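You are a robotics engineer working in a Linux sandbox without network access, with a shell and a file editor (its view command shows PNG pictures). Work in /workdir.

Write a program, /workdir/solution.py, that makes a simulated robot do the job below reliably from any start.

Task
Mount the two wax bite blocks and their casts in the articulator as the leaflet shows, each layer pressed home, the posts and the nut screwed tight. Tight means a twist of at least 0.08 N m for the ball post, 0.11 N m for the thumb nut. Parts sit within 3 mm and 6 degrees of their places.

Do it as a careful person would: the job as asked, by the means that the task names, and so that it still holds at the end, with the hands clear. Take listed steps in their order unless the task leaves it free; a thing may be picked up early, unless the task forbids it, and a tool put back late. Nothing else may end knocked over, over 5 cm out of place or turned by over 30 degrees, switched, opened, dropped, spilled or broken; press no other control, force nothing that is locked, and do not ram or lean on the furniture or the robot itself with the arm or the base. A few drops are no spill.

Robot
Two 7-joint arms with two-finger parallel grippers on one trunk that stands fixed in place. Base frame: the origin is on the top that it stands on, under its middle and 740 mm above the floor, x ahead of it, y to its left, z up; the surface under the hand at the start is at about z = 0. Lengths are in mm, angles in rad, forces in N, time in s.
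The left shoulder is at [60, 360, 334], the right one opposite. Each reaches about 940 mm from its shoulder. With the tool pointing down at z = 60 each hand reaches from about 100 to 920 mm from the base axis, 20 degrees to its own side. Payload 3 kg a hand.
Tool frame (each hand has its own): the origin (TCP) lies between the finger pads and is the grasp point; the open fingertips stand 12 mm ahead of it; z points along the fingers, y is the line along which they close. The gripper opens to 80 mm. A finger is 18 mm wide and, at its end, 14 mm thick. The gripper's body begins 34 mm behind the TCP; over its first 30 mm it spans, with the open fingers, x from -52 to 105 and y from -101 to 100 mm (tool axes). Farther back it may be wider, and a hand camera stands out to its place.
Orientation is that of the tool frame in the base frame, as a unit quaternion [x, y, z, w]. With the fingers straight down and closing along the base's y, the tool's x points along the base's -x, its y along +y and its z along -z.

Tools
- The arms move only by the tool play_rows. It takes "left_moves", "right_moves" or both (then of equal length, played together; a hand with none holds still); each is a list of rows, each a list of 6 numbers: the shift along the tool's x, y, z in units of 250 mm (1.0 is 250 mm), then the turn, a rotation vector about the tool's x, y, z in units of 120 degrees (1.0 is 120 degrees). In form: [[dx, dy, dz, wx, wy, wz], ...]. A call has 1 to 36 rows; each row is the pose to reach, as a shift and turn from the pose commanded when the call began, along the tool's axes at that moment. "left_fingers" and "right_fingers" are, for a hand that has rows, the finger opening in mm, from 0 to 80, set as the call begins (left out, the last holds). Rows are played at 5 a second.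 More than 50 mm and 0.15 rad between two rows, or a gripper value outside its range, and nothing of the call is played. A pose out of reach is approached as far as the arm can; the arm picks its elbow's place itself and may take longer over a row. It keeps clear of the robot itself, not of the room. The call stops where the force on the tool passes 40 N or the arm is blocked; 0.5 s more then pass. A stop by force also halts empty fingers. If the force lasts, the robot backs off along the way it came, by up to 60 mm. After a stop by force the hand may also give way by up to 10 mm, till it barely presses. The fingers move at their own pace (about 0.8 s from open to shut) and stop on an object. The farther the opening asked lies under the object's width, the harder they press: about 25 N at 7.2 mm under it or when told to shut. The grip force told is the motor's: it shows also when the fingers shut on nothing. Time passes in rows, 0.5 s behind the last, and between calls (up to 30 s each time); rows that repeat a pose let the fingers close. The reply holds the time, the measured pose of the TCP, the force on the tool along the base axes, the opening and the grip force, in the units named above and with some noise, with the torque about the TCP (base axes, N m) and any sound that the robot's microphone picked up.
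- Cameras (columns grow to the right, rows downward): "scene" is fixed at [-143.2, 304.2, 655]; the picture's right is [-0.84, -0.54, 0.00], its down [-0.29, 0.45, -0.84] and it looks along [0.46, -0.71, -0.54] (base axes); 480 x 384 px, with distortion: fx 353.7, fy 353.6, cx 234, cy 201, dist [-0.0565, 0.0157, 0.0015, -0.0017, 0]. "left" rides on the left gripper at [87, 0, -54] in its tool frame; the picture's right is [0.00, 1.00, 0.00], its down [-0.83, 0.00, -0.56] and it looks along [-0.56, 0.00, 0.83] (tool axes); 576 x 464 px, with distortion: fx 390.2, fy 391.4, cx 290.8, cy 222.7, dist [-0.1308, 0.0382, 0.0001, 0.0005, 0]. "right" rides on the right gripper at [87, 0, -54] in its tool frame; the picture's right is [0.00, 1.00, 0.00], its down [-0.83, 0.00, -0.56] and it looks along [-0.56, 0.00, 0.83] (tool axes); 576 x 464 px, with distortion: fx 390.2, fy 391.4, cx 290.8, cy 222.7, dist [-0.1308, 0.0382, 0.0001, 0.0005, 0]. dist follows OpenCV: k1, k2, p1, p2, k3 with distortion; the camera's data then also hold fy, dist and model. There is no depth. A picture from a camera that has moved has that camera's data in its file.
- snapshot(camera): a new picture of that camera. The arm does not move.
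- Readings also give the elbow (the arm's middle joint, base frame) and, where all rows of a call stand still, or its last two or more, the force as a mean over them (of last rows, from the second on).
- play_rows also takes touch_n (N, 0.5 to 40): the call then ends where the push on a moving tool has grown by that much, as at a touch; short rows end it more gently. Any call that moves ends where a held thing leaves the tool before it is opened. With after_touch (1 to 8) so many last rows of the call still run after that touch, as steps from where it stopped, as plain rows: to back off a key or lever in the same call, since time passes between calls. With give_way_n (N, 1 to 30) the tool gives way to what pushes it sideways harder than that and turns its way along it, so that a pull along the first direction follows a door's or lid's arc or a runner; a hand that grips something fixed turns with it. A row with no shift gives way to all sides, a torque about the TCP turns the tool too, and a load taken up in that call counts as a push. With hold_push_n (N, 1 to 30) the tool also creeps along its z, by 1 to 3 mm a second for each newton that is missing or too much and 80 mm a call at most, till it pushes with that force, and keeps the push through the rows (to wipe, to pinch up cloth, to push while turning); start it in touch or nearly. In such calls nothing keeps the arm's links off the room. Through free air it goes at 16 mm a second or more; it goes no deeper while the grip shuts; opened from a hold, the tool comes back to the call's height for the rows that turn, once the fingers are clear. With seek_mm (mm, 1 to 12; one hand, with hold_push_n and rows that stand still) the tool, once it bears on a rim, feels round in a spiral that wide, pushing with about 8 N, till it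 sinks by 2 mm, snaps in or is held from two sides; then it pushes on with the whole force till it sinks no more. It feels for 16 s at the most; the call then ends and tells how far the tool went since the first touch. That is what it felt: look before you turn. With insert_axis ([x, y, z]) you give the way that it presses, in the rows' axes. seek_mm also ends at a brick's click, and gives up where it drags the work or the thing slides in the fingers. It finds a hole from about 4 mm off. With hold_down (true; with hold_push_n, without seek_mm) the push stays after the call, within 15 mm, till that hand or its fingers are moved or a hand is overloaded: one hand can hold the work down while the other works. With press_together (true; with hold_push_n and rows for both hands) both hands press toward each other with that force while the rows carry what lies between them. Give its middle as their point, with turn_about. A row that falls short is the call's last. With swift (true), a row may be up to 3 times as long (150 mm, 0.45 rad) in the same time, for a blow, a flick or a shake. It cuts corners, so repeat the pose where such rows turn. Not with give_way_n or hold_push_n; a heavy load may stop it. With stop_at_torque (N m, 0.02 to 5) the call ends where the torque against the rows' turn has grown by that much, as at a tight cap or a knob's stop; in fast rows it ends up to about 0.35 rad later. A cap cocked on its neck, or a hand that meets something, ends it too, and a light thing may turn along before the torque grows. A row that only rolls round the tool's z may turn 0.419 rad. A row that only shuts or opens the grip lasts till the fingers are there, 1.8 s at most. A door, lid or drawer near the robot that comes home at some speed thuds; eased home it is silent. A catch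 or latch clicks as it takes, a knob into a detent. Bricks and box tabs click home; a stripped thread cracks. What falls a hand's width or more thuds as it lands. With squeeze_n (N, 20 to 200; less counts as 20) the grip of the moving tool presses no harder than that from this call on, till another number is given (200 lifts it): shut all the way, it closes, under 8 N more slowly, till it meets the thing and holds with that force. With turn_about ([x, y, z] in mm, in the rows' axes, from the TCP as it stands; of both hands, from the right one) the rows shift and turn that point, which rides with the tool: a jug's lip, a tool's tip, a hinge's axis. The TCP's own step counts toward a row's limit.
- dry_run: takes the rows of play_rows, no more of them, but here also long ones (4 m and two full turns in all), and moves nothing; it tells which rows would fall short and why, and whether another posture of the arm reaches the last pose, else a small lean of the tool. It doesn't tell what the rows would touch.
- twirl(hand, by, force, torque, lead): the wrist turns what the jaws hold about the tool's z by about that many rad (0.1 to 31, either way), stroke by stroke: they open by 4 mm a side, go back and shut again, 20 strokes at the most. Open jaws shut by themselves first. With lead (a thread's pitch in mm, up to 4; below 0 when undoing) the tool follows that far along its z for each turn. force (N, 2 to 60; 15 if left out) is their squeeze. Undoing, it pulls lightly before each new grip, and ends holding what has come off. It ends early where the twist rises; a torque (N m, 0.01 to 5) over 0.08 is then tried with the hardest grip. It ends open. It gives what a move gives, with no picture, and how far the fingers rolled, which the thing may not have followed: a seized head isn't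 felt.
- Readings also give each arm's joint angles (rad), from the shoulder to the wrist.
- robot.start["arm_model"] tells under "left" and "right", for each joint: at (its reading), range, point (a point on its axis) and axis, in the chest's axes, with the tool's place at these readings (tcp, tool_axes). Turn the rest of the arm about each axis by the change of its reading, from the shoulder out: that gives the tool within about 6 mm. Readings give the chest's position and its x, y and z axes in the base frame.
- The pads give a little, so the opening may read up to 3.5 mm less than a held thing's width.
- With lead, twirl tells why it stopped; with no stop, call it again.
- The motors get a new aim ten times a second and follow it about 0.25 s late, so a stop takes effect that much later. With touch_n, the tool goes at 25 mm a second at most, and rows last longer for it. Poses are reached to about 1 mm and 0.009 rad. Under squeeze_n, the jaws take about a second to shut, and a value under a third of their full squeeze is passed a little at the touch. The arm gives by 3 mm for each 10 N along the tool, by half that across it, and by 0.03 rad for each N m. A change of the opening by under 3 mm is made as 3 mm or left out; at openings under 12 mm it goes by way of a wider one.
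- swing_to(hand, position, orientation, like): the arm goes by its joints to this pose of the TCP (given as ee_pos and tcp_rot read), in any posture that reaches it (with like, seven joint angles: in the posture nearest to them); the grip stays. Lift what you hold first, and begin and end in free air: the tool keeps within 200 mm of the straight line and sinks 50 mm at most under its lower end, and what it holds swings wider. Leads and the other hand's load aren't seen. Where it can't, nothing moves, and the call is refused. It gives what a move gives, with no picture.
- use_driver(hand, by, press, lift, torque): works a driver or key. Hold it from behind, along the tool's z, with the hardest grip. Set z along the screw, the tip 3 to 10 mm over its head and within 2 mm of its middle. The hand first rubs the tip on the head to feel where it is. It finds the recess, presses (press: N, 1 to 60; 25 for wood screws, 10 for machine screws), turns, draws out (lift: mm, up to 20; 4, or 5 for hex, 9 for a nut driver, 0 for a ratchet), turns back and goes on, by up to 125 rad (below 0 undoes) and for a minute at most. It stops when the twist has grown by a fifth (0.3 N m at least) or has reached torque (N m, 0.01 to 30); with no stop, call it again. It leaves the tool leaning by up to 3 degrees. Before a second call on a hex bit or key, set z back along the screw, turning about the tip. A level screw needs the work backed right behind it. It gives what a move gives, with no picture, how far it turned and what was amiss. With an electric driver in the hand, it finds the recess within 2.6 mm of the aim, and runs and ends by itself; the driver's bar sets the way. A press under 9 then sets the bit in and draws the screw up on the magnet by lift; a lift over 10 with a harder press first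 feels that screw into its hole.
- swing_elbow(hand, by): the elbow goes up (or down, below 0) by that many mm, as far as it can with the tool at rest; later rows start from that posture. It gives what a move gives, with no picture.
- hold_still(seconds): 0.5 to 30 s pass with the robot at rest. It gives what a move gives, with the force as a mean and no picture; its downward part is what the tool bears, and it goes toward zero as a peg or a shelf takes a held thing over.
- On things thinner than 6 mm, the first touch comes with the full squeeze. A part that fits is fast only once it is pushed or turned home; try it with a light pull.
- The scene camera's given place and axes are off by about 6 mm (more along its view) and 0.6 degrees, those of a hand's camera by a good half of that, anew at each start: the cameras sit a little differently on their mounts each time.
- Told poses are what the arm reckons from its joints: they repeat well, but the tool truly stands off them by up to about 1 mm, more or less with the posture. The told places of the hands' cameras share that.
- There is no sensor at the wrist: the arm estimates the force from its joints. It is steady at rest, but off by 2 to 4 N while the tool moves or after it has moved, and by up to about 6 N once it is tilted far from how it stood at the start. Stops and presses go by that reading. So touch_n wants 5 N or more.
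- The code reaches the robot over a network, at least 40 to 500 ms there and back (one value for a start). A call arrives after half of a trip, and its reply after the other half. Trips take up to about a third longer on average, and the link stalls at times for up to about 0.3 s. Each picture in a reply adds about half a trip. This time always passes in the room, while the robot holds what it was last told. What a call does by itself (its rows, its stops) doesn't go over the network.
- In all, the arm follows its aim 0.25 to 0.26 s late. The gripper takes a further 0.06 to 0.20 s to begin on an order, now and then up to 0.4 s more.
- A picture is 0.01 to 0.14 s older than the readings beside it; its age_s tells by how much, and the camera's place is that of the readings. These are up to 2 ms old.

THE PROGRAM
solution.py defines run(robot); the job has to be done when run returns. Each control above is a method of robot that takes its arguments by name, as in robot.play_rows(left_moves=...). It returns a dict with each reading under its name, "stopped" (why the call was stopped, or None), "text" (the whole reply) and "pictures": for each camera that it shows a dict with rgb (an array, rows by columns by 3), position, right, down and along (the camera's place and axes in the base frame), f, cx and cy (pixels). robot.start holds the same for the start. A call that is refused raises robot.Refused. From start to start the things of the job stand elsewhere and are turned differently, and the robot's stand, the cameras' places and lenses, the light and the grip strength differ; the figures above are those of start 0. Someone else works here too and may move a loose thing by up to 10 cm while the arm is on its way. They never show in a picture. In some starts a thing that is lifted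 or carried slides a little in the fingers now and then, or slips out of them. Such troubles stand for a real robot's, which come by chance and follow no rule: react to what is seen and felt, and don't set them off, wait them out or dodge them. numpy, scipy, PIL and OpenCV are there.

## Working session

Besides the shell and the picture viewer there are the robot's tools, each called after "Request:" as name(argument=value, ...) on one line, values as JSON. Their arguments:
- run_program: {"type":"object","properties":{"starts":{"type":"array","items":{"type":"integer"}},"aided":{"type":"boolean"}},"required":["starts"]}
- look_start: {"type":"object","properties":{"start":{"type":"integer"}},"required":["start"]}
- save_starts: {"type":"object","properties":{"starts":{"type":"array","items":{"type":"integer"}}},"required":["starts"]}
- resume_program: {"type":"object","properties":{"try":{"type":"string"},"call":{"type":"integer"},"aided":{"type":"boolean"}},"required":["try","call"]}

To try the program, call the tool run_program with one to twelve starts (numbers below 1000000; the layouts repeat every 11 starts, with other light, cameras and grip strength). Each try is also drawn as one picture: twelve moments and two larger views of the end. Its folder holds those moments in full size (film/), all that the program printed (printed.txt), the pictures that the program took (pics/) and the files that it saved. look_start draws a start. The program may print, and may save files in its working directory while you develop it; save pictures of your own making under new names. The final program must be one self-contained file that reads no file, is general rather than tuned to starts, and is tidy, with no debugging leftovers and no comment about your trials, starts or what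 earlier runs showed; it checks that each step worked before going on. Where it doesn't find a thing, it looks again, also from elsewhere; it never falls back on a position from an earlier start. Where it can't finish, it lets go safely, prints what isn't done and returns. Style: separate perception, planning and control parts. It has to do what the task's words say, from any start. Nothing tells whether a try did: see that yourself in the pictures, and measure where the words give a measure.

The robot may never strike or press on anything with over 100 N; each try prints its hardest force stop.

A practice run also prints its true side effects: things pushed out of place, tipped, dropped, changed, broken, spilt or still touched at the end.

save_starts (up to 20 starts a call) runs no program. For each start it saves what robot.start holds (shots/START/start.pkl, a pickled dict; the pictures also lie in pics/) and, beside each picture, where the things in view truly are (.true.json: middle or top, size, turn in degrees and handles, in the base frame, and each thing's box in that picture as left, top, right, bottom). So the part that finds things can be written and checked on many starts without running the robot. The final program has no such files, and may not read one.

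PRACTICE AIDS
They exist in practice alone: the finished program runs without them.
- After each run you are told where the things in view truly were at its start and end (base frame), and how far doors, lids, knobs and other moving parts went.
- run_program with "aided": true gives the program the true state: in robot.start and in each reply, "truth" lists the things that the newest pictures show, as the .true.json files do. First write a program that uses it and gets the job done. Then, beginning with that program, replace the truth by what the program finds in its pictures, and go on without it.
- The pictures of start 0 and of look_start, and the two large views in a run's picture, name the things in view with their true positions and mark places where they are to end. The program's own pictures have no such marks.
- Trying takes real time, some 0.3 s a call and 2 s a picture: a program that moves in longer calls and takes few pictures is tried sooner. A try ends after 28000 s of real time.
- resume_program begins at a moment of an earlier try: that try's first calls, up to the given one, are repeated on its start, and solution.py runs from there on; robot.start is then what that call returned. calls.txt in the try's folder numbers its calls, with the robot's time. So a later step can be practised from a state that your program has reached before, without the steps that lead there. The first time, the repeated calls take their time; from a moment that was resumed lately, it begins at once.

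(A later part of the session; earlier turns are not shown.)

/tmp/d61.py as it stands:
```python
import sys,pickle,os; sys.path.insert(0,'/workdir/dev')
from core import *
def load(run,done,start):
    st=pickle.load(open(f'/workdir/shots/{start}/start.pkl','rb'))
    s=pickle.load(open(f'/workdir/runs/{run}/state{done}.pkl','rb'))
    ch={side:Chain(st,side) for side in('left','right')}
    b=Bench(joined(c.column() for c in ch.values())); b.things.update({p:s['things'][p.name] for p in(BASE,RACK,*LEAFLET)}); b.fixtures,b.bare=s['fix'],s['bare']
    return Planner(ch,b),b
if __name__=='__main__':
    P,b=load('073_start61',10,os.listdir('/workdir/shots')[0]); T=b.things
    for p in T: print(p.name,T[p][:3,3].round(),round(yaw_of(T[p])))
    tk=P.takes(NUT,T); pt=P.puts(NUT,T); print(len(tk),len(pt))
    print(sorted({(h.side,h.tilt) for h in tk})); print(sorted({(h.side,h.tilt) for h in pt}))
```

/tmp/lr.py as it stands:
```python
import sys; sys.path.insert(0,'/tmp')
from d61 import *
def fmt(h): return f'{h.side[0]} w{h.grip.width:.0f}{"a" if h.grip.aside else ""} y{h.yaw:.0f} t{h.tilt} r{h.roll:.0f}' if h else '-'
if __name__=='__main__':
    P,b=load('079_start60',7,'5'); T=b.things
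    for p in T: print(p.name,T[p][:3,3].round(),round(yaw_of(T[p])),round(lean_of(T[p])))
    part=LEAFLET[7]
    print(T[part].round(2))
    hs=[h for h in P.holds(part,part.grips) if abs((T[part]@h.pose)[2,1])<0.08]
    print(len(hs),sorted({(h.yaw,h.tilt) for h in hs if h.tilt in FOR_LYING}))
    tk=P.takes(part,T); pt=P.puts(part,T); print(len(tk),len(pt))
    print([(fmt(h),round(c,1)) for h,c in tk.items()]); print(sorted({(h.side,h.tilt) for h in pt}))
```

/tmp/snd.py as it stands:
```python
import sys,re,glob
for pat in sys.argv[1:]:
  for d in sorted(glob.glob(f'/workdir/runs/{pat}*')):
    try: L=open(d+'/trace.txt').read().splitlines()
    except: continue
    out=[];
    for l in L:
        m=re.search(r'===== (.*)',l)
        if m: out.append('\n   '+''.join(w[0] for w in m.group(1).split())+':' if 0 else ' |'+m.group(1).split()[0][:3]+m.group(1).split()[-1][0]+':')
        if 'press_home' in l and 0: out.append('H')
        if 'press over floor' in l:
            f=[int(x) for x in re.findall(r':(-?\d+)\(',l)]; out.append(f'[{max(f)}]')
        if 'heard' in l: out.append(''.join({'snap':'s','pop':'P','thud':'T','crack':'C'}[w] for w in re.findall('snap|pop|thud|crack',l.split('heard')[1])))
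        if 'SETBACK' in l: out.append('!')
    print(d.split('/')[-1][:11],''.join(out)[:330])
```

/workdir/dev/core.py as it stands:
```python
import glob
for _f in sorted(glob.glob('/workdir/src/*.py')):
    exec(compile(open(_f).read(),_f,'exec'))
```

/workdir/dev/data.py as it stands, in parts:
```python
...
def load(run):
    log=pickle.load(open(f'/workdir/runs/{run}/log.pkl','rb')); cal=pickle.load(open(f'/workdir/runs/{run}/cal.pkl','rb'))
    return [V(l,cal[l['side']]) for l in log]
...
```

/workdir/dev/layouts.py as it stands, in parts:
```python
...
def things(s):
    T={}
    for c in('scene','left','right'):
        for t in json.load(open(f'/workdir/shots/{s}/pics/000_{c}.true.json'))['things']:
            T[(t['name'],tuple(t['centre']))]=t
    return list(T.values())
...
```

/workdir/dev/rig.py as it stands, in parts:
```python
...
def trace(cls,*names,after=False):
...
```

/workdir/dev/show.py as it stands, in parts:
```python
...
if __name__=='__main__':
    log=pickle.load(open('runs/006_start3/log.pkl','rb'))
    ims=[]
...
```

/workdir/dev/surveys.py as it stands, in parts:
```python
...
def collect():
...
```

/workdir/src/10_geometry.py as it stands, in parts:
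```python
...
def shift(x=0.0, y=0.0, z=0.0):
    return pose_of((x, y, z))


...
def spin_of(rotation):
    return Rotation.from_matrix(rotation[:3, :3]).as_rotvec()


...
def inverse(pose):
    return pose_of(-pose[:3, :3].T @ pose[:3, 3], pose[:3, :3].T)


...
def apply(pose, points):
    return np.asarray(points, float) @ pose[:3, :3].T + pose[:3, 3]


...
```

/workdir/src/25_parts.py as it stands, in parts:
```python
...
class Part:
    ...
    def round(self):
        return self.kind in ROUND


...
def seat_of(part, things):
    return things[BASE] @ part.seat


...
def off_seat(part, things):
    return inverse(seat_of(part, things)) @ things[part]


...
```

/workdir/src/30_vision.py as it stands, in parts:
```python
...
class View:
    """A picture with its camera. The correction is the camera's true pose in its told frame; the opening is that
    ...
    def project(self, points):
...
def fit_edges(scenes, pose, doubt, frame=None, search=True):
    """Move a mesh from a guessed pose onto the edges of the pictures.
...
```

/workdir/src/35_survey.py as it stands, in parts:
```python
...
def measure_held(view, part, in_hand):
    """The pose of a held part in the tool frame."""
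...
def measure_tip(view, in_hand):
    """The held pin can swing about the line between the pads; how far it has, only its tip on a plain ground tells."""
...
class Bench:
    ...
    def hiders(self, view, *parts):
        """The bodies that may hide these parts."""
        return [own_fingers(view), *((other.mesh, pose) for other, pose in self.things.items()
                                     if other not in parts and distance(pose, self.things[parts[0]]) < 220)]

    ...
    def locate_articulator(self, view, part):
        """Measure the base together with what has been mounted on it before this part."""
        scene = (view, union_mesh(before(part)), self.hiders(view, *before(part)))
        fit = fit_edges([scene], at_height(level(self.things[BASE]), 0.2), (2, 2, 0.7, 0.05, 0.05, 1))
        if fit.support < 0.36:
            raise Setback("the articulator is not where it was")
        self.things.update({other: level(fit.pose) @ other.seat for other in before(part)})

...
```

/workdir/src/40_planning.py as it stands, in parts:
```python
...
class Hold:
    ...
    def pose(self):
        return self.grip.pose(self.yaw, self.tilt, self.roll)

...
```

Request:
run_program(starts=[103,110,111,112,113,114,115,118])

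```text
start 103: the program ran to its end; ended at 2322 s after 998 calls; force stops 2, the hardest at 83 N; side effects: none; picture: runs/097_start103/film.png
truly, at the start (base frame, mm): articulator base middle [277.0, -470.0, 12.0], turned -87.0 degrees; articulator top arm middle [458.0, -461.0, 9.0], turned 0.0 degrees; incisal pin middle [285.0, -694.0, 69.0], turned -97.0 degrees; white-topped mounting plate middle [204.0, -323.0, 13.0], turned -98.0 degrees; horseshoe master cast middle [324.0, -325.0, 14.0], turned -96.0 degrees; horseshoe bite block middle [434.0, -307.0, 10.0], turned -80.0 degrees; palate bite block middle [193.0, -594.0, 10.0], turned -81.0 degrees; keyed master cast middle [312.0, -594.0, 13.0], turned -80.0 degrees; blue-topped mounting plate middle [396.0, -637.0, 19.0], turned -93.0 degrees; ball post middle [179.0, -682.0, 64.0], turned 83.0 degrees; ball post middle [233.0, -688.0, 64.0], turned 83.0 degrees; incisal table middle [258.0, -246.0, 7.0], turned 82.0 degrees; thumb nut middle [311.0, -250.0, 8.0], turned 95.0 degrees; flask lid middle [490.0, -30.0, 6.0], turned -90.0 degrees; flasking leaflet middle [642.0, 145.0, 133.0], turned -90.0 degrees; clamp spring middle [491.0, 90.0, 21.0], turned -90.0 degrees
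truly, at the end (base frame, mm): articulator base middle [395.0, -468.0, 12.0], turned -93.0 degrees; articulator top arm middle [398.0, -468.0, 128.0], turned -93.0 degrees; incisal pin middle [332.0, -465.0, 90.0], turned -70.0 degrees; white-topped mounting plate middle [400.0, -468.0, 26.0], turned -93.0 degrees; horseshoe master cast middle [399.0, -468.0, 47.0], turned -93.0 degrees; horseshoe bite block middle [393.0, -467.0, 64.0], turned -94.0 degrees; palate bite block middle [394.0, -467.0, 85.0], turned -96.0 degrees; keyed master cast middle [400.0, -467.0, 101.0], turned -96.0 degrees; blue-topped mounting plate middle [401.0, -467.0, 127.0], turned -96.0 degrees; ball post middle [461.0, -521.0, 71.0], turned -166.0 degrees; ball post middle [466.0, -421.0, 71.0], turned -103.0 degrees; incisal table middle [332.0, -464.0, 20.0], turned 10.0 degrees; thumb nut middle [401.0, -467.0, 144.0], turned -83.0 degrees
Trying again: the blue-topped plate does not go down onto its seat.
Trying again: the blue-topped plate does not go down onto its seat.
The articulator is assembled.
2322s 20 snaps 13 pops 0 thuds

start 110: the program ran to its end; ended at 2071 s after 829 calls; force stops 4, the hardest at 66 N; side effects: none; picture: runs/097_start110/film.png
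truly, at the start (base frame, mm): articulator base middle [262.0, -453.0, 12.0], turned -86.0 degrees; articulator top arm middle [475.0, -462.0, 9.0], turned 0.0 degrees; incisal pin middle [270.0, -672.0, 69.0], turned -90.0 degrees; white-topped mounting plate middle [184.0, -316.0, 13.0], turned -89.0 degrees; horseshoe master cast middle [315.0, -329.0, 14.0], turned -90.0 degrees; horseshoe bite block middle [400.0, -329.0, 10.0], turned -84.0 degrees; palate bite block middle [239.0, -591.0, 10.0], turned -95.0 degrees; keyed master cast middle [336.0, -592.0, 13.0], turned -76.0 degrees; blue-topped mounting plate middle [434.0, -611.0, 19.0], turned -103.0 degrees; ball post middle [163.0, -673.0, 64.0], turned 90.0 degrees; ball post middle [218.0, -672.0, 64.0], turned 90.0 degrees; incisal table middle [155.0, -234.0, 7.0], turned 80.0 degrees; thumb nut middle [301.0, -236.0, 8.0], turned 99.0 degrees; flask lid middle [490.0, -30.0, 6.0], turned -90.0 degrees; flasking leaflet middle [642.0, 145.0, 133.0], turned -90.0 degrees; post holder middle [218.0, -672.0, 17.0], turned -90.0 degrees
truly, at the end (base frame, mm): articulator base middle [401.0, -457.0, 12.0], turned -93.0 degrees; articulator top arm middle [404.0, -459.0, 128.0], turned -93.0 degrees; incisal pin middle [339.0, -455.0, 90.0], turned -64.0 degrees; white-topped mounting plate middle [406.0, -458.0, 26.0], turned -93.0 degrees; horseshoe master cast middle [405.0, -457.0, 47.0], turned -93.0 degrees; horseshoe bite block middle [400.0, -457.0, 64.0], turned -96.0 degrees; palate bite block middle [400.0, -457.0, 85.0], turned -95.0 degrees; keyed master cast middle [405.0, -458.0, 101.0], turned -94.0 degrees; blue-topped mounting plate middle [406.0, -458.0, 127.0], turned -94.0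 degrees; ball post middle [468.0, -511.0, 71.0], turned -165.0 degrees; ball post middle [472.0, -411.0, 71.0], turned -98.0 degrees; incisal table middle [338.0, -454.0, 20.0], turned 127.0 degrees; thumb nut middle [406.0, -458.0, 144.0], turned -99.0 degrees
Trying again: the incisal pin is not down on its seat.
The articulator is assembled.
2070s 17 snaps 10 pops 0 thuds

start 111: the program ran to its end; ended at 1785 s after 741 calls; force stops 0; side effects: none; picture: runs/097_start111/film.png
truly, at the start (base frame, mm): articulator base middle [254.0, -170.0, 12.0], turned -93.0 degrees; articulator top arm middle [475.0, -162.0, 9.0], turned 0.0 degrees; incisal pin middle [399.0, -375.0, 69.0], turned -78.0 degrees; white-topped mounting plate middle [216.0, -39.0, 13.0], turned -92.0 degrees; horseshoe master cast middle [317.0, -34.0, 14.0], turned -95.0 degrees; horseshoe bite block middle [418.0, -25.0, 10.0], turned -84.0 degrees; palate bite block middle [205.0, -299.0, 10.0], turned -110.0 degrees; keyed master cast middle [321.0, -295.0, 13.0], turned -88.0 degrees; blue-topped mounting plate middle [410.0, -295.0, 19.0], turned -89.0 degrees; ball post middle [295.0, -397.0, 64.0], turned 102.0 degrees; ball post middle [349.0, -386.0, 64.0], turned 102.0 degrees; incisal table middle [150.0, 20.0, 7.0], turned 93.0 degrees; thumb nut middle [430.0, 44.0, 8.0], turned 108.0 degrees; bite leaflet middle [642.0, -160.0, 133.0], turned -90.0 degrees; post holder middle [349.0, -386.0, 17.0], turned -78.0 degrees; knock-out disc middle [435.0, 130.0, 4.0], turned -90.0 degrees
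truly, at the end (base frame, mm): articulator base middle [255.0, -170.0, 12.0], turned -93.0 degrees; articulator top arm middle [258.0, -171.0, 128.0], turned -93.0 degrees; incisal pin middle [192.0, -167.0, 90.0], turned -39.0 degrees; white-topped mounting plate middle [260.0, -171.0, 26.0], turned -93.0 degrees; horseshoe master cast middle [258.0, -170.0, 47.0], turned -93.0 degrees; horseshoe bite block middle [253.0, -170.0, 64.0], turned -95.0 degrees; palate bite block middle [254.0, -170.0, 85.0], turned -95.0 degrees; keyed master cast middle [260.0, -171.0, 100.0], turned -95.0 degrees; blue-topped mounting plate middle [261.0, -171.0, 127.0], turned -95.0 degrees; ball post middle [321.0, -224.0, 71.0], turned -87.0 degrees; ball post middle [326.0, -124.0, 71.0], turned -35.0 degrees; incisal table middle [192.0, -167.0, 20.0], turned 130.0 degrees; thumb nut middle [261.0, -171.0, 144.0], turned -149.0 degrees
Trying again: the incisal pin did not land on its seat.
The articulator is assembled.
1785s 11 snaps 4 pops 0 thuds

start 112: the program ran to its end; ended at 1706 s after 716 calls; force stops 0; side effects: none; picture: runs/097_start112/film.png
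truly, at the start (base frame, mm): articulator base middle [259.0, -172.0, 12.0], turned -89.0 degrees; articulator top arm middle [475.0, -162.0, 9.0], turned 0.0 degrees; incisal pin middle [359.0, -383.0, 69.0], turned -85.0 degrees; white-topped mounting plate middle [151.0, -41.0, 13.0], turned -83.0 degrees; horseshoe master cast middle [329.0, -13.0, 14.0], turned -83.0 degrees; horseshoe bite block middle [450.0, -10.0, 10.0], turned -72.0 degrees; palate bite block middle [179.0, -301.0, 10.0], turned -105.0 degrees; keyed master cast middle [315.0, -300.0, 13.0], turned -74.0 degrees; blue-topped mounting plate middle [469.0, -296.0, 19.0], turned -90.0 degrees; ball post middle [252.0, -393.0, 64.0], turned 95.0 degrees; ball post middle [307.0, -387.0, 64.0], turned 95.0 degrees; incisal table middle [250.0, 11.0, 7.0], turned 70.0 degrees; thumb nut middle [364.0, 63.0, 8.0], turned 88.0 degrees; bite leaflet middle [648.0, -182.0, 133.0], turned -89.0 degrees; orange towel middle [251.0, -583.0, 18.0], its own corners [[272.0, -569.0, 3.0], [321.0, -685.0, 12.0], [185.0, -613.0, 6.0], [235.0, -440.0, 3.0]], 34% lying open; post holder middle [307.0, -387.0, 17.0], turned -85.0 degrees
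truly, at the end (base frame, mm): articulator base middle [259.0, -172.0, 12.0], turned -90.0 degrees; articulator top arm middle [261.0, -172.0, 128.0], turned -89.0 degrees; incisal pin middle [196.0, -173.0, 90.0], turned -68.0 degrees; white-topped mounting plate middle [264.0, -171.0, 26.0], turned -90.0 degrees; horseshoe master cast middle [263.0, -171.0, 47.0], turned -89.0 degrees; horseshoe bite block middle [257.0, -171.0, 63.0], turned -92.0 degrees; palate bite block middle [257.0, -171.0, 84.0], turned -92.0 degrees; keyed master cast middle [262.0, -171.0, 100.0], turned -91.0 degrees; blue-topped mounting plate middle [263.0, -171.0, 127.0], turned -91.0 degrees; ball post middle [328.0, -221.0, 71.0], turned -9.0 degrees; ball post middle [328.0, -121.0, 71.0], turned -42.0 degrees; incisal table middle [196.0, -172.0, 20.0], turned -11.0 degrees; thumb nut middle [263.0, -171.0, 144.0], turned 60.0 degrees
Trying again: the articulator is not where it was.
The articulator is assembled.
1706s 10 snaps 3 pops 0 thuds

start 113: the program ran to its end; ended at 2412 s after 943 calls; force stops 0; side effects: none; picture: runs/097_start113/film.png
truly, at the start (base frame, mm): articulator base middle [302.0, -163.0, 12.0], turned -96.0 degrees; articulator top arm middle [475.0, -162.0, 9.0], turned 0.0 degrees; incisal pin middle [346.0, -383.0, 69.0], turned -81.0 degrees; white-topped mounting plate middle [158.0, -108.0, 13.0], turned -81.0 degrees; horseshoe master cast middle [320.0, -16.0, 14.0], turned -98.0 degrees; horseshoe bite block middle [461.0, -2.0, 10.0], turned -78.0 degrees; palate bite block middle [212.0, -298.0, 10.0], turned -100.0 degrees; keyed master cast middle [343.0, -299.0, 13.0], turned -88.0 degrees; blue-topped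 mounting plate middle [477.0, -305.0, 19.0], turned -71.0 degrees; ball post middle [241.0, -399.0, 64.0], turned 99.0 degrees; ball post middle [295.0, -390.0, 64.0], turned 99.0 degrees; incisal table middle [138.0, 9.0, 7.0], turned 115.0 degrees; thumb nut middle [430.0, 64.0, 8.0], turned 90.0 degrees; bite leaflet middle [642.0, -160.0, 133.0], turned -90.0 degrees; post holder middle [295.0, -390.0, 17.0], turned -81.0 degrees; knock-out disc middle [435.0, 130.0, 4.0], turned -90.0 degrees
truly, at the end (base frame, mm): articulator base middle [301.0, -162.0, 12.0], turned -95.0 degrees; articulator top arm middle [304.0, -163.0, 128.0], turned -95.0 degrees; incisal pin middle [239.0, -158.0, 90.0], turned 146.0 degrees; white-topped mounting plate middle [306.0, -163.0, 26.0], turned -95.0 degrees; horseshoe master cast middle [305.0, -162.0, 47.0], turned -95.0 degrees; horseshoe bite block middle [300.0, -162.0, 64.0], turned -95.0 degrees; palate bite block middle [300.0, -162.0, 85.0], turned -97.0 degrees; keyed master cast middle [306.0, -163.0, 101.0], turned -96.0 degrees; blue-topped mounting plate middle [307.0, -163.0, 127.0], turned -96.0 degrees; ball post middle [375.0, -119.0, 71.0], turned 79.0 degrees; ball post middle [366.0, -218.0, 71.0], turned -147.0 degrees; incisal table middle [239.0, -157.0, 20.0], turned 160.0 degrees; thumb nut middle [307.0, -163.0, 144.0], turned -109.0 degrees
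Trying again: the white-topped plate is not where it was.
Trying again: the left arm cannot get there.
Trying again: the articulator is not where it was.
Trying again: the incisal pin did not land on its seat.
Trying again: the incisal pin is not down on its seat.
The articulator is assembled.
2412s 13 snaps 6 pops 0 thuds

start 114: the program ran to its end; ended at 1885 s after 810 calls; force stops 0; side effects: none; picture: runs/097_start114/film.png
truly, at the start (base frame, mm): articulator base middle [277.0, -470.0, 12.0], turned -87.0 degrees; articulator top arm middle [458.0, -461.0, 9.0], turned 0.0 degrees; incisal pin middle [285.0, -694.0, 69.0], turned -97.0 degrees; white-topped mounting plate middle [204.0, -323.0, 13.0], turned -98.0 degrees; horseshoe master cast middle [324.0, -325.0, 14.0], turned -96.0 degrees; horseshoe bite block middle [434.0, -307.0, 10.0], turned -80.0 degrees; palate bite block middle [193.0, -594.0, 10.0], turned -81.0 degrees; keyed master cast middle [312.0, -594.0, 13.0], turned -80.0 degrees; blue-topped mounting plate middle [396.0, -637.0, 19.0], turned -93.0 degrees; ball post middle [179.0, -682.0, 64.0], turned 83.0 degrees; ball post middle [233.0, -688.0, 64.0], turned 83.0 degrees; incisal table middle [258.0, -246.0, 7.0], turned 82.0 degrees; thumb nut middle [311.0, -250.0, 8.0], turned 95.0 degrees; bite leaflet middle [645.0, -452.0, 133.0], turned -89.0 degrees; flask lid middle [490.0, -30.0, 6.0], turned -90.0 degrees; knock-out disc middle [435.0, -170.0, 4.0], turned -90.0 degrees
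truly, at the end (base frame, mm): articulator base middle [397.0, -468.0, 12.0], turned -96.0 degrees; articulator top arm middle [399.0, -469.0, 128.0], turned -96.0 degrees; incisal pin middle [334.0, -462.0, 90.0], turned -65.0 degrees; white-topped mounting plate middle [402.0, -469.0, 26.0], turned -96.0 degrees; horseshoe master cast middle [400.0, -469.0, 47.0], turned -95.0 degrees; horseshoe bite block middle [395.0, -468.0, 64.0], turned -97.0 degrees; palate bite block middle [395.0, -468.0, 84.0], turned -98.0 degrees; keyed master cast middle [400.0, -469.0, 100.0], turned -97.0 degrees; blue-topped mounting plate middle [401.0, -469.0, 127.0], turned -97.0 degrees; ball post middle [460.0, -525.0, 71.0], turned -167.0 degrees; ball post middle [470.0, -426.0, 71.0], turned -109.0 degrees; incisal table middle [334.0, -462.0, 20.0], turned 7.0 degrees; thumb nut middle [401.0, -469.0, 144.0], turned -169.0 degrees
Trying again: the blue-topped plate is not where it was.
The articulator is assembled.
1885s 12 snaps 5 pops 0 thuds

start 115: the program ran to its end; ended at 1785 s after 638 calls; force stops 0; side effects: none; picture: runs/097_start115/film.png
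truly, at the start (base frame, mm): articulator base middle [303.0, -149.0, 12.0], turned -89.0 degrees; articulator top arm middle [475.0, -162.0, 9.0], turned 0.0 degrees; incisal pin middle [372.0, -380.0, 69.0], turned -92.0 degrees; white-topped mounting plate middle [158.0, -69.0, 13.0], turned -94.0 degrees; horseshoe master cast middle [329.0, -21.0, 14.0], turned -93.0 degrees; horseshoe bite block middle [475.0, -29.0, 10.0], turned -77.0 degrees; palate bite block middle [164.0, -193.0, 10.0], turned -66.0 degrees; keyed master cast middle [314.0, -291.0, 13.0], turned -85.0 degrees; blue-topped mounting plate middle [464.0, -320.0, 19.0], turned -90.0 degrees; ball post middle [265.0, -376.0, 64.0], turned 88.0 degrees; ball post middle [320.0, -378.0, 64.0], turned 88.0 degrees; incisal table middle [373.0, 49.0, 7.0], turned 89.0 degrees; thumb nut middle [322.0, 63.0, 8.0], turned 86.0 degrees; bite leaflet middle [642.0, -160.0, 133.0], turned -90.0 degrees; orange towel middle [251.0, -583.0, 18.0], its own corners [[272.0, -569.0, 3.0], [321.0, -685.0, 12.0], [185.0, -613.0, 6.0], [235.0, -440.0, 3.0]], 34% lying open; post holder middle [320.0, -378.0, 17.0], turned -92.0 degrees
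truly, at the end (base frame, mm): articulator base middle [303.0, -148.0, 12.0], turned -90.0 degrees; articulator top arm middle [305.0, -149.0, 128.0], turned -89.0 degrees; incisal pin middle [239.0, -149.0, 90.0], turned 124.0 degrees; white-topped mounting plate middle [308.0, -148.0, 26.0], turned -90.0 degrees; horseshoe master cast middle [307.0, -148.0, 47.0], turned -90.0 degrees; horseshoe bite block middle [301.0, -148.0, 64.0], turned -90.0 degrees; palate bite block middle [302.0, -148.0, 85.0], turned -91.0 degrees; keyed master cast middle [308.0, -149.0, 100.0], turned -91.0 degrees; blue-topped mounting plate middle [308.0, -149.0, 127.0], turned -91.0 degrees; ball post middle [372.0, -198.0, 71.0], turned -102.0 degrees; ball post middle [372.0, -98.0, 71.0], turned -42.0 degrees; incisal table middle [240.0, -148.0, 20.0], turned -41.0 degrees; thumb nut middle [308.0, -149.0, 144.0], turned 138.0 degrees
The articulator is assembled.
1784s 10 snaps 3 pops 0 thuds

start 118: the program ran to its end; ended at 2234 s after 887 calls; force stops 0; side effects: none; picture: runs/097_start118/film.png
truly, at the start (base frame, mm): articulator base middle [277.0, -462.0, 12.0], turned -96.0 degrees; articulator top arm middle [465.0, -457.0, 9.0], turned 2.0 degrees; incisal pin middle [405.0, -675.0, 69.0], turned -78.0 degrees; white-topped mounting plate middle [200.0, -319.0, 13.0], turned -84.0 degrees; horseshoe master cast middle [330.0, -335.0, 14.0], turned -89.0 degrees; horseshoe bite block middle [462.0, -306.0, 10.0], turned -108.0 degrees; palate bite block middle [184.0, -604.0, 10.0], turned -113.0 degrees; keyed master cast middle [324.0, -592.0, 13.0], turned -90.0 degrees; blue-topped mounting plate middle [420.0, -595.0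, 19.0], turned -94.0 degrees; ball post middle [301.0, -697.0, 64.0], turned 102.0 degrees; ball post middle [354.0, -685.0, 64.0], turned 102.0 degrees; incisal table middle [167.0, -223.0, 7.0], turned 79.0 degrees; thumb nut middle [315.0, -249.0, 8.0], turned 79.0 degrees; flasking leaflet middle [642.0, 145.0, 133.0], turned -90.0 degrees; orange towel middle [251.0, -883.0, 18.0], its own corners [[272.0, -869.0, 3.0], [321.0, -985.0, 12.0], [185.0, -913.0, 6.0], [235.0, -740.0, 3.0]], 34% lying open; flask lid middle [490.0, -30.0, 6.0], turned -90.0 degrees
truly, at the end (base frame, mm): articulator base middle [398.0, -472.0, 12.0], turned -87.0 degrees; articulator top arm middle [400.0, -470.0, 128.0], turned -88.0 degrees; incisal pin middle [335.0, -473.0, 90.0], turned -171.0 degrees; white-topped mounting plate middle [403.0, -472.0, 26.0], turned -87.0 degrees; horseshoe master cast middle [401.0, -472.0, 47.0], turned -87.0 degrees; horseshoe bite block middle [396.0, -472.0, 64.0], turned -89.0 degrees; blue-topped mounting plate middle [403.0, -469.0, 127.0], turned -91.0 degrees; ball post middle [469.0, -519.0, 71.0], turned -162.0 degrees; ball post middle [464.0, -419.0, 71.0], turned -100.0 degrees; incisal table middle [335.0, -475.0, 20.0], turned -149.0 degrees; thumb nut middle [403.0, -469.0, 144.0], turned 74.0 degrees
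Trying again: the incisal pin is not where it was.
Trying again: the hand did not get down to the incisal pin.
Trying again: the incisal pin did not land on its seat.
Stopped: not found: the incisal pin. Not done: incisal pin.
2234s 17 snaps 11 pops 0 thuds
```

```bash
cd /workdir; python /tmp/snd.py 097 | sed 's/.*|topa/|topa/'; for r in 097_start103 097_start110 092_start102; do echo $r; awk '/===== thumb nut/{f=1} f' runs/$r/trace.txt | grep -B1 -A3 "passed\|40 N\|force on the tool went\|overload" | grep -v "fit " | cut -c1-250; done
```

```text
|topa:[0][8] |thun:![6][16][18][18][18]PPPsPsssPP[19]ss[16]PsP[21]ss |incp:[1][6]
|topa:[3][8] |thun:!PPPsss[7]Ps[7]s |incp:[0]P[6]PsP[14]sP[12]sPs[13]s! |incp:
|topa:[0][7] |thun:[5]PsPPss[13] |incp:[0][8]! |incp:[1][7]
|topa:[2][7] |thun:[5]P! |thun:Pss[16] |incp:[0]P[7]s[12]
|topa:[1][7] |thun:P[5]! |thun:[16][18]PPs[18]ss |incp:[1]P[5]! |incp:s[14]PPss[4]! |incp:[2][6]
|topa:[0][6] |thun:[7][6]PsPP[15]sP[15]sPss[10] |incp:[2][5]
|topa:[1][8] |thun:[5]PsPsPs[14] |incp:[0][6]
|topa:[1][10] |thun:[6][7][7][5]PsPsPPPs[15]sPss[10] |incp:PPP[5]ss[4][4]Ps[2]sP! |incp:! |incp:[2][5]!!!!
097_start103
[915 2169s]    ! heard: snap, snap, snap
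[920 2175s]    ! heard: pop, pop | stopped in row 3 (right hand): the force on the tool passed its limit at 75 N (the readings are from after the stop); the commanded pose is now the measured one
[920 2175s]    press over floor 14.6:-0(0) 13.6:-0(0) 12.1:-0(0) 11.0:-0(1) 10.2:-1(1) 9.3:2(1) 9.3:4(3) 9.2:6(1) 9.2:9(2) 9.2:12(3) 9.1:13(1) 9.0:18(3) 8.4:19(3) 9.4:8(4) 9.4:7(2) 9.4:9(1) 9.3:11(1) 9.4:13(1) 9.4:16(1) 8.4:2(1)
[921 2177s]    ! heard: snap, snap
--
[942 2209s] inspect thumb nut [-1.3  0.5  1.2 -1.   1. ]
[957 2238s]    ! heard: pop, snap, pop | stopped in row 3 (right hand): the force on the tool passed its limit at 83 N (the readings are from after the stop); the commanded pose is now the measured one
[957 2238s]    press over floor 14.8:-0(0) 13.8:-1(1) 12.8:-0(1) 11.3:0(2) 10.4:-0(2) 9.5:-0(2) 9.4:5(3) 9.4:7(2) 9.4:9(3) 9.4:12(3) 9.4:14(1) 9.4:19(3) 9.4:21(1) 8.6:1(1)
[958 2240s]    ! heard: snap, snap
097_start110
[709 1834s] inspect thumb nut [-0.5 -0.6  0.8  0.7  0.5]
[719 1851s]    ! heard: pop, snap | stopped in row 3 (right hand): the force on the tool passed its limit at 40 N (the readings are from after the stop); the commanded pose is now the measured one
[719 1851s]    press over floor 14.7:-1(2) 13.8:0(3) 12.2:-0(2) 11.2:-1(3) 10.2:-0(2) 10.1:2(2) 10.0:6(4) 10.0:7(2) 10.2:1(3)
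[720 1853s]    ! heard: snap
--
[774 1964s]    ! heard: pop, snap
[775 1966s]    ! heard: pop | stopped in row 3 (right hand): the force on the tool passed its limit at 66 N (the readings are from after the stop); the commanded pose is now the measured one
[775 1966s]    press over floor 14.8:0(1) 13.6:1(2) 12.0:0(0) 11.2:-1(0) 10.1:-0(1) 9.6:4(2) 9.6:6(2) 9.6:6(1) 9.6:9(2) 9.6:14(4) 9.9:14(2) 9.8:0(2)
[776 1968s]    ! heard: snap
--
[791 1996s]    ! heard: pop
[792 1998s]    ! stopped in row 3 (right hand): the force on the tool passed its limit at 40 N (the readings are from after the stop); the commanded pose is now the measured one
[792 1998s]    press over floor 15.3:1(2) 13.8:0(2) 12.9:-0(2) 11.9:-1(1) 10.2:-1(1) 9.8:1(2) 9.7:5(3) 9.7:7(2) 9.7:9(2) 9.2:12(3) 9.3:-1(3)
[793 2000s]    ! heard: snap
--
[797 2003s] inspect thumb nut [ 0.5 -0.4  1.5 -0.3  0.3]
[809 2028s]    ! heard: pop, snap | stopped in row 2 (right hand): the force on the tool passed its limit at 40 N (the readings are from after the stop); the commanded pose is now the measured one
[809 2028s]    press over floor 14.6:0(0) 13.8:0(2) 12.6:0(1) 11.8:1(1) 10.2:1(1) 9.4:1(1) 9.3:6(1) 9.3:8(1) 9.3:11(1) 9.3:13(2) 9.3:0(2)
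[810 2030s]    ! heard: snap
092_start102
[799 1726s] inspect thumb nut [ 0.   0.2  1.2 -0.5  2.2]
[817 1750s]    ! heard: pop, pop | stopped in row 3 (left hand): the force on the tool passed its limit at 49 N (the readings are from after the stop); the commanded pose is now the measured one
[817 1750s]    press over floor 15.1:-0(0) 13.9:0(0) 12.9:0(0) 11.6:1(0) 10.7:1(0) 9.5:3(1) 9.4:5(2) 9.4:6(0) 9.4:8(1) 9.4:10(2) 9.4:15(3) 9.4:16(2) 9.4:18(2) 9.4:19(1) 9.4:21(0) 9.4:22(2) 9.6:2(1)
[818 1752s]    ! heard: snap, snap
```

```bash
cd /workdir; cat > /tmp/nut.py <<'E'
import re,glob,sys
for pat in sys.argv[1:]:
  for d in sorted(glob.glob(f'/workdir/runs/{pat}*')):
    C={int(c[0]):c[3] for c in (l.split() for l in open(d+'/calls.txt') if l[0].isdigit())}
    s=open(d+'/trace.txt').read()
    if '===== thumb' not in s: continue
    o=[]; tw=[]; last=None
    for l in s[s.index('===== thumb'):].splitlines():
        m=re.match(r'\[(\d+) \d+s\]\s+(.*)',l)
        if not m: continue
        n,t=int(m.group(1)),m.group(2)
        if t.startswith('====='): o.append('|'+t[6])
        if t.startswith('tighten'): o.append('T'); n0=n
        if t.startswith('straighten'): o.append('STR')
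        if t.startswith('grasp') and not tw: tw=[1]; o.append('g'+t.split('f=')[1][:2])
        if 'heard' in t:
            w=''.join({'snap':'s','pop':'P','thud':'T','crack':'C'}[w] for w in re.findall('snap|pop|thud|crack',t.split('heard')[1]))
            o.append((f"{sum(C.get(k)=='twirl' for k in range(n0,n+1))}" if C.get(n)=='twirl' else '')+w)
        if 'torque asked' in t: o.append(f"={sum(C.get(k)=='twirl' for k in range(n0,n+1))}")
        if 'passed its limit' in t: o.append('**')
        if t.startswith('press over'): f=[int(x) for x in re.findall(r':(-?\d+)\(',t)]; o.append(f'[{max(f)}]')
    print(d[-3:],' '.join(o))
E
python /tmp/nut.py 092 097
```

```text
102 g31 [6] T P 3s P 8s 9P =28 STR T =1 [16] [15] [19] [15] [21] [16] [26] [19] PP ** [22] ss s [15] |i [0] P [5] s [15] P PPs P P [16] sss Ps s [16]
104 g36 [6] T 5P s 10P s 13P =29 STR T =1 STR T =1 STR T =1 s [14] |i [2] P [5] s [8]
105 g29 P s PPPP ssP ss [11] sPP s T =28 STR T =1 [17] [16] [18] PPs ss [3] |i [1] [5]
106 g34 [7] [6] T =28 STR T =1 P [16] ss |i [1] [6] |i
107 g29 [5] [7] T P s 28P s P =31 STR T =1 PP [16] sss |i [0] [5]
108 g42 P s [5] T P s P =29 s [14] P s [4] |i [1] P [8] s [5]
109 g34 [7] [7] [6] [6] [6] T P s P Ps =29 STR T =1 STR T =1 STR T =1 P [15] s P s P [18] s P [19] s P [15] s P Ps ss [23] P Ps s [15] |i [1] [5] |i
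103 g26 [6] T =28 [16] [18] [18] [18] PPPs P sss PP ** [19] ss [16] PsP ** [21] ss |i [1] [6]
110 g39 PPP sss [7] T =28 STR T =1 Ps ** [7] s |i [0] P [6] Ps P ** [14] s P ** [12] s Ps ** [13] s |i
111 g38 [5] T 6P s 14P =29 STR T =1 STR T =1 STR T =1 Ps s [13] |i [0] [8] |i [1] [7]
112 g31 [5] T =29 P STR |t T =1 P ss [16] |i [0] P [7] s [12]
113 g32 P [5] T =28 STR |t T =1 STR T =1 [16] [18] PP s [18] ss |i [1] P [5] |i s [14] PP ss [4] |i [2] [6]
114 g40 [7] [6] T 5P s 21P =28 P [15] s P [15] s P ss [10] |i [2] [5]
115 g30 [5] T 3P s 20P s 24P =32 STR T =1 s [14] |i [0] [6]
118 g39 [6] [7] [7] [5] P s T P s P =28 STR T =1 P Ps [15] sPs s [10] |i PPP [5] ss [4] [4] Ps [2] sP |i |i [2] [5]
```

```bash
cd /workdir; awk '/===== thumb nut/{f=1} f' runs/097_start118/trace.txt | grep -v "measure_held\|locate_artic\|locate_group\|come_clear\|survey\|mounted_hold" | tail -42 | cut -c1-170; for r in 110 111 113; do echo $r; awk '/===== incisal pin/{f=1} f' runs/097_start$r/trace.txt | grep "inspect incisal pin\|SETBACK\|lower\|towards" | cut -c1-150; done
```

```text
[713 1848s] towards_mounting incisal pin . -> <incisal pin 0.4 r w14 y40 t-14 r0 > r w14 y240 t-14 r0 @[ 335.8 -474.6   26.5  -87.     0. ]>
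[713 1848s] take incisal pin r w14 y40 t-14 r0
[717 1873s]      fit locate s=0.94 n=341 d=[ 0.5 -0.  -0.1  0.   0.  -0. ]
[717 1873s]      fit locate s=0.90 n=146 d=[-0.5  0.2 -0.  -3.4  0.  -0. ]
[720 1880s]    grasp w=12.5 f=39.2
[723 1886s] put_on r w14 y240 t-14 r0
[726 1889s]      fit locate s=0.72 n=175 d=[ 1.1 -0.2 -0.   0.   0.  -0.7]
[731 1897s]    ! heard: pop, pop, pop
[733 1900s]    press over floor 8.5:1(2) 6.8:0(2) 6.5:1(2) 5.8:5(2)
[734 1901s] lower [ 331.1 -473.2  153.7  149.   167.3] -> 108.50
[743 1914s]    ! heard: snap, snap
[745 1916s]    press over floor 8.0:-1(2) 7.1:0(2) 5.8:4(0) 4.9:4(2) 2.4:-0(2) 1.5:0(2) 0.5:1(2) -0.7:0(2)
[746 1923s]    ! stopped in row 30 (right hand): the force on the tool changed by as much as was asked; the commanded pose now lies on the row's line, as far along as the
[756 1936s]    press over floor 8.1:0(1) 6.8:0(2) 5.6:-1(2) 4.7:-2(1) 3.9:-1(1) 2.1:3(1) 1.6:2(3) 0.0:2(3) -1.1:4(2)
[757 1938s]    ! heard: pop, snap
[763 1946s]    press over floor 5.9:1(2) 5.1:1(3) 4.0:2(1) 2.4:-1(3) 0.7:-0(3) -0.8:-0(2)
[764 1947s] lower [ 334.2 -474.7  153.7  149.   167.3] -> -3.80
[765 1950s]    ! heard: snap, pop
[767 1953s]      fit locate s=0.35 n=83 d=[ 1.  -3.4 -1.5  0.1 -3.4 -0. ]
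[767 1953s] SETBACK the incisal pin is not where it was
[784 1982s] ===== incisal pin
[784 1982s] towards_mounting incisal pin . -> <incisal pin 3.1 r w14a y0 t-50 r0 > r w14a y190 t-50 r0 @[ 335.3 -474.    26.4  -87.4    0. ]>
[784 1982s] take incisal pin r w14a y0 t-50 r0
[789 2012s]      fit locate s=0.68 n=240 d=[ 0.5  3.1  0.5 -0.1 -0.5  0. ]
[790 2016s]    ! stopped in row 12 (right hand): the force on the tool changed by as much as was asked; the commanded pose now lies on the row's line, as far along as the
[790 2016s] SETBACK the hand did not get down to the incisal pin
[807 2043s] ===== incisal pin
[807 2043s] towards_mounting incisal pin . -> <incisal pin 3.7 r w14a y0 t-44 r0 > r w14a y200 t-44 r0 @[ 335.2 -473.8   27.   -87.5    0. ]>
[807 2043s] take incisal pin r w14a y0 t-44 r0
[812 2074s]      fit locate s=0.67 n=234 d=[-1.9 -0.6  0.6  0.4 -0.6 -0. ]
[815 2081s]    grasp w=12.5 f=39.4
[819 2093s] put_on r w14a y200 t-44 r0
[833 2112s]    press over floor 7.3:0(1) 6.2:2(1) 5.3:2(1) 4.2:0(1) 2.4:0(1) 1.4:1(1) 0.3:2(1) -0.5:1(1)
[834 2120s]    ! stopped in row 34 (right hand): the force on the tool changed by as much as was asked; the commanded pose now lies on the row's line, as far along as the
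[839 2126s]    press over floor 8.4:0(2) 7.5:2(2) 6.7:4(2) 5.5:5(2)
[840 2127s] lower [ 337.2 -478.9  150.7  114.4  135.9] -> 10.59
[843 2132s]      fit locate s=0.51 n=149 d=[ 1.3 -1.1  3.3  0.2  2.5  0. ]
[843 2132s] inspect incisal pin [   5.5    1.6   14.1 -160.4    2.8]
[843 2132s] SETBACK the incisal pin did not land on its seat
[858 2155s] SETBACK not found: the incisal pin
[872 2189s] SETBACK not found: the incisal pin
[886 2220s] SETBACK not found: the incisal pin
110
[722 1856s] towards_mounting incisal pin . -> <incisal pin 0.4 r w14 y220 t18 r0 > r w14 y70 t18 r0 @[ 338.1 -454.1   26.1  -92.8    0. ]>
[755 1929s] lower [ 337.9 -454.4  155.1  -26.7  161.8] -> -0.94
[758 1934s] inspect incisal pin [  -0.6    1.8   -2.4 -149.4    0.4]
[812 2033s] SETBACK the incisal pin is not down on its seat
111
[651 1600s] towards_mounting incisal pin . -> <incisal pin 0.1 l w14 y160 t-7 r0 > l w14 y20 t-7 r0 @[ 192.8 -166.5   25.6  -93.4    0. ]>
[683 1668s] lower [ 192.7 -169.3  151.2  -67.8  174. ] -> 0.39
[686 1673s] inspect incisal pin [  -4.1   -0.5   -1.  -140.5    3.3]
[686 1673s] SETBACK the incisal pin did not land on its seat
[702 1694s] towards_mounting incisal pin . -> <incisal pin 0.0 l w14 y140 t0 r0 > l w14 y10 t0 r0 @[ 191.7 -167.2   26.6  -92.8    0.2]>
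[736 1776s] lower [ 192.8 -169.8  152.2  -80.5  179.1] -> -0.06
[739 1780s] inspect incisal pin [   0.3    0.4   -1.8 -129.7    0.5]
113
[813 2109s] towards_mounting incisal pin . -> <incisal pin 0.1 l w14 y160 t-7 r0 > l w14 y200 t-7 r0 @[ 238.3 -156.8   26.7  -95.2    0. ]>
[845 2184s] lower [ 238.2 -155.   152.    90.4  174.2] -> 0.45
[848 2189s] inspect incisal pin [ 4.8  2.7  1.6 39.9  2.5]
[848 2189s] SETBACK the incisal pin did not land on its seat
[894 2294s] SETBACK the incisal pin is not down on its seat
[908 2313s] towards_mounting incisal pin . -> <incisal pin 0.0 l w14 y350 t0 r0 > l w14 y50 t0 r0 @[ 238.3 -157.4   27.   -95.1    0.1]>
[939 2402s] lower [ 238.7 -157.7  150.8  -21.4  179.4] -> -0.41
[942 2407s] inspect incisal pin [ 1.   0.5 -2.3 59.9  0.4]
```

```bash
cd /workdir; cat > /tmp/pi.py <<'E'
import sys,re,glob,gc; sys.path.insert(0,'/tmp')
from lr import *
np.set_printoptions(precision=1,suppress=True)
for d in sorted(glob.glob('runs/097*')):
    run=d[5:]; s=open(d+'/trace.txt').read(); s=s[s.index('===== incisal pin'):]
    ns=[int(m.group(1))+3 for m in re.finditer(r'\[(\d+) \d+s\] lower .*-> (-?[\d.]+)',s) if float(m.group(2))<50]
    L={x['n']:x for x in pickle.load(open(d+'/log.pkl','rb')) if x['n'] in ns}; gc.collect()
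    for n in ns:
        x=L[n]; o=[]
        for doubt in((1,1,1,0.1,0.1,0),(1,1,0.4,0.1,0.1,0),(1,1,1,0.5,0.5,0)):
            P,b=load(run,11,'4'); v=View(x['pic'],x['cor'],x['w']); b.locate_articulator(v,PIN); b.things[PIN]=seat_of(PIN,b.things)
            f=fit_edges([(v,PIN.mesh,b.hiders(v,PIN))],b.things[PIN],doubt,b.things[PIN]@shift(z=103)); b.things[PIN]=f.pose
            o.append(f'{f.support:.2f} {off_seat(PIN,b.things)[:3,3]}')
        print(run[-3:],n,f.count,*o)
E
python /tmp/pi.py
```

```text
103 997 96 0.85 [ 0.5  1.1 -1.7] 0.85 [ 0.3  0.6 -0.7] 0.90 [-0.4  0.3 -2.2]
110 758 91 0.85 [-0.3  1.9 -1.9] 0.85 [-0.5  1.5 -0.9] 0.85 [-0.6  1.8 -2. ]
111 686 136 0.79 [ 1.4  1.3 -0.5] 0.79 [ 1.3  1.3 -0.3] 0.78 [ 0.4  1.2 -0.5]
111 739 126 0.87 [ 0.7  0.5 -1.2] 0.87 [ 0.4  0.5 -0.7] 0.88 [ 0.3  0.4 -1.5]
112 695 137 0.78 [ 2.   1.2 -0.8] 0.81 [ 1.6  1.2 -0.4] 0.81 [-0.9  0.6 -0.7]
113 848 134 0.84 [0.2 0.7 1.5] 0.84 [-0.4  0.5  0.9] 0.86 [0.8 1.2 1.4]
113 942 120 0.87 [ 0.9  0.6 -1.6] 0.88 [ 0.7  0.2 -0.9] 0.87 [ 0.8  0.2 -1.8]
114 809 96 0.90 [-0.7  1.3 -2.5] 0.90 [-0.8  0.7 -1.2] 0.89 [-1.   1.5 -2.4]
115 637 136 0.81 [ 0.8 -0.6 -0.7] 0.81 [ 1.  -0.5 -0.4] 0.81 [ 0.8 -0.6 -0.7]
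118 767 107 0.21 [-3.   1.6  2.3] 0.18 [-1.7 -0.4  0. ] 0.24 [-4.3  2.4  1.2]
118 843 120 0.78 [-1.1 -0.6 -1.2] 0.78 [-0.7 -0.5 -1.1] 0.78 [-3.2 -1.6 -1.3]
```

```bash
cd /workdir; python - <<'E'
import pickle,cv2,numpy as np,sys; sys.path.insert(0,'dev')
L=pickle.load(open('runs/097_start118/log.pkl','rb'))
ims=[x['pic']['rgb'][...,::-1] for x in L if x['n'] in(726,767,843)]
cv2.imwrite('/tmp/pv.png',np.hstack(ims))
E
grep -n "stack \|straighten" runs/097_start118/trace.txt | cut -c1-100 | tail -8
```

```text
298:[581 1385s] stack [-0.5 -0.9  0.2 -0.3  0. ] TRUE 
309:[643 1701s] stack [-1.1 -0.1  0.3 -4.2  0. ] TRUE 
314:[646 1706s] stack [-1.2  0.6  0.1 -4.6  0. ] TRUE 
316:[654 1727s] straighten
321:[658 1732s] stack [ 0.3 -0.1  0.2 -3.8  0. ] TRUE 
326:[667 1751s] stack [-0.6 -0.3  0.5 -1.4  0. ] TRUE 
332:[672 1760s] stack [-0.6 -0.1  0.3 -1.1  0. ] TRUE 
340:[678 1782s] stack [-0.9  0.   0.9 -1.3  0. ] TRUE 
```

View /tmp/pv.png

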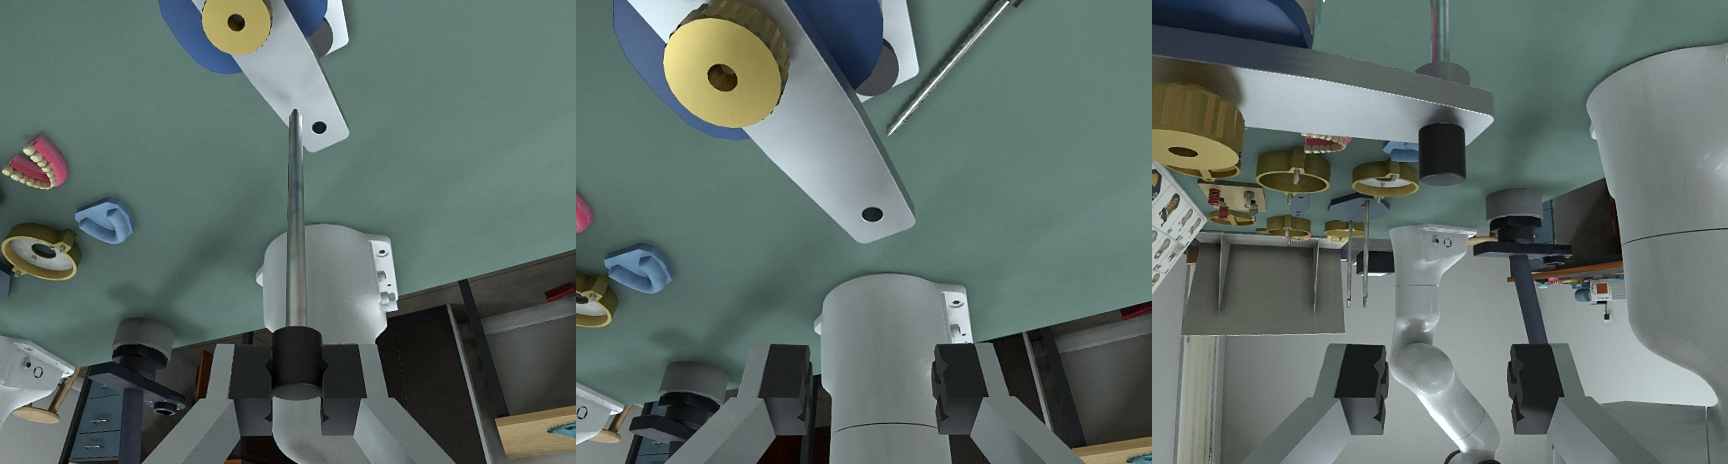

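```bash
cd /workdir; cat > /tmp/pi2.py <<'E'
import sys,re,glob,gc; sys.path.insert(0,'/tmp')
from lr import *
import core
np.set_printoptions(precision=1,suppress=True); tiles=[]
for d in sorted(glob.glob('runs/097*')):
    run=d[5:]; s=open(d+'/trace.txt').read(); s=s[s.index('===== incisal pin'):]
    m=re.search(r'\[(\d+) \d+s\] put_on (\w) w14 y(\d+) t(-?\d+)',s); n=int(m.group(1)); tilt=int(m.group(4))
    L={x['n']:x for x in pickle.load(open(d+'/log.pkl','rb')) if x['n'] in(n+1,n+3)}; gc.collect()
    ih=inverse(PIN.grips[0].pose(0,tilt)); ih0=ih.copy(); o=[]
    sw=lambda p:np.degrees(spin_of(p@inverse(ih0))[1])
    for k in(n+1,n+3):
        x=L[k]; v=View(x['pic'],x['cor'],x['w']); ih=measure_held(v,PIN,ih); t=measure_tip(v,ih); o.append(f'held {sw(ih):.1f} tip {sw(t):.1f} {sw(measure_tip(v,t)):.1f} |')
    u=v.project(apply(v.tool@t,(0,0,0))).ravel(); im=x['pic']['rgb'][...,::-1]; c=u.round().astype(int)
    tile=cv2.resize(im[c[1]-30:c[1]+30,c[0]-25:c[0]+25],None,fx=4,fy=4,interpolation=cv2.INTER_CUBIC); cv2.circle(tile,(102,122),2,(0,0,255),-1); tiles.append(tile)
    print(run[-3:],tilt,*o); pickle.dump((L,tilt),open(f'/tmp/pin_{run[-3:]}.pkl','wb'))
cv2.imwrite('/tmp/pv.png',np.hstack(tiles))
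E
python /tmp/pi2.py; grep -A16 "put_on r w14 y240" runs/097_start118/trace.txt | head -18 | cut -c1-110
```

```text
103 18 held -0.1 tip 3.4 3.4 | held -0.1 tip -0.2 -0.2 |
110 18 held 0.1 tip 4.3 4.3 | held 0.2 tip -0.2 -0.2 |
111 -7 held -0.1 tip 0.4 0.4 | held -0.1 tip -1.1 -1.1 |
112 -7 held -0.1 tip -0.8 -0.8 | held -0.1 tip -0.8 -0.9 |
113 -7 held -0.0 tip 4.9 4.9 | held -0.1 tip -0.9 -1.0 |
114 18 held 0.0 tip -0.4 -0.4 | held 0.1 tip -0.3 -0.3 |
115 -7 held 0.0 tip -0.2 -0.2 | held 0.1 tip 0.2 0.2 |
118 -14 held -0.0 tip -0.8 -0.8 | held -0.0 tip -1.3 -1.3 |
[723 1886s] put_on r w14 y240 t-14 r0
[724 1886s]      fit measure_held s=0.84 n=212 d=[ 2.7  0.  -1.1 -0.3 -0.   0. ]
[726 1889s]      fit measure_held s=0.76 n=217 d=[ 0.8 -0.1 -0.6 -0.1  0.   0. ]
[726 1889s]      fit locate_articulator s=0.79 n=366 d=[-1.  -1.2  0.1  0.1  0.1  0.6]
[726 1889s]      fit locate s=0.72 n=175 d=[ 1.1 -0.2 -0.   0.   0.  -0.7]
[731 1897s]    ! heard: pop, pop, pop
[733 1900s]    press over floor 8.5:1(2) 6.8:0(2) 6.5:1(2) 5.8:5(2)
[734 1901s] lower [ 331.1 -473.2  153.7  149.   167.3] -> 108.50
[743 1914s]    ! heard: snap, snap
[745 1916s]    press over floor 8.0:-1(2) 7.1:0(2) 5.8:4(0) 4.9:4(2) 2.4:-0(2) 1.5:0(2) 0.5:1(2) -0.7:0(2)
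[746 1923s]    ! stopped in row 30 (right hand): the force on the tool changed by as much as was asked; the co
[756 1936s]    press over floor 8.1:0(1) 6.8:0(2) 5.6:-1(2) 4.7:-2(1) 3.9:-1(1) 2.1:3(1) 1.6:2(3) 0.0:2(3) -1.
[757 1938s]    ! heard: pop, snap
[763 1946s]    press over floor 5.9:1(2) 5.1:1(3) 4.0:2(1) 2.4:-1(3) 0.7:-0(3) -0.8:-0(2)
[764 1947s] lower [ 334.2 -474.7  153.7  149.   167.3] -> -3.80
[765 1950s]    ! heard: snap, pop
[767 1953s]      fit locate_articulator s=0.72 n=676 d=[ 0.2  0.5  0.8  0.1  0.  -0.4]
```

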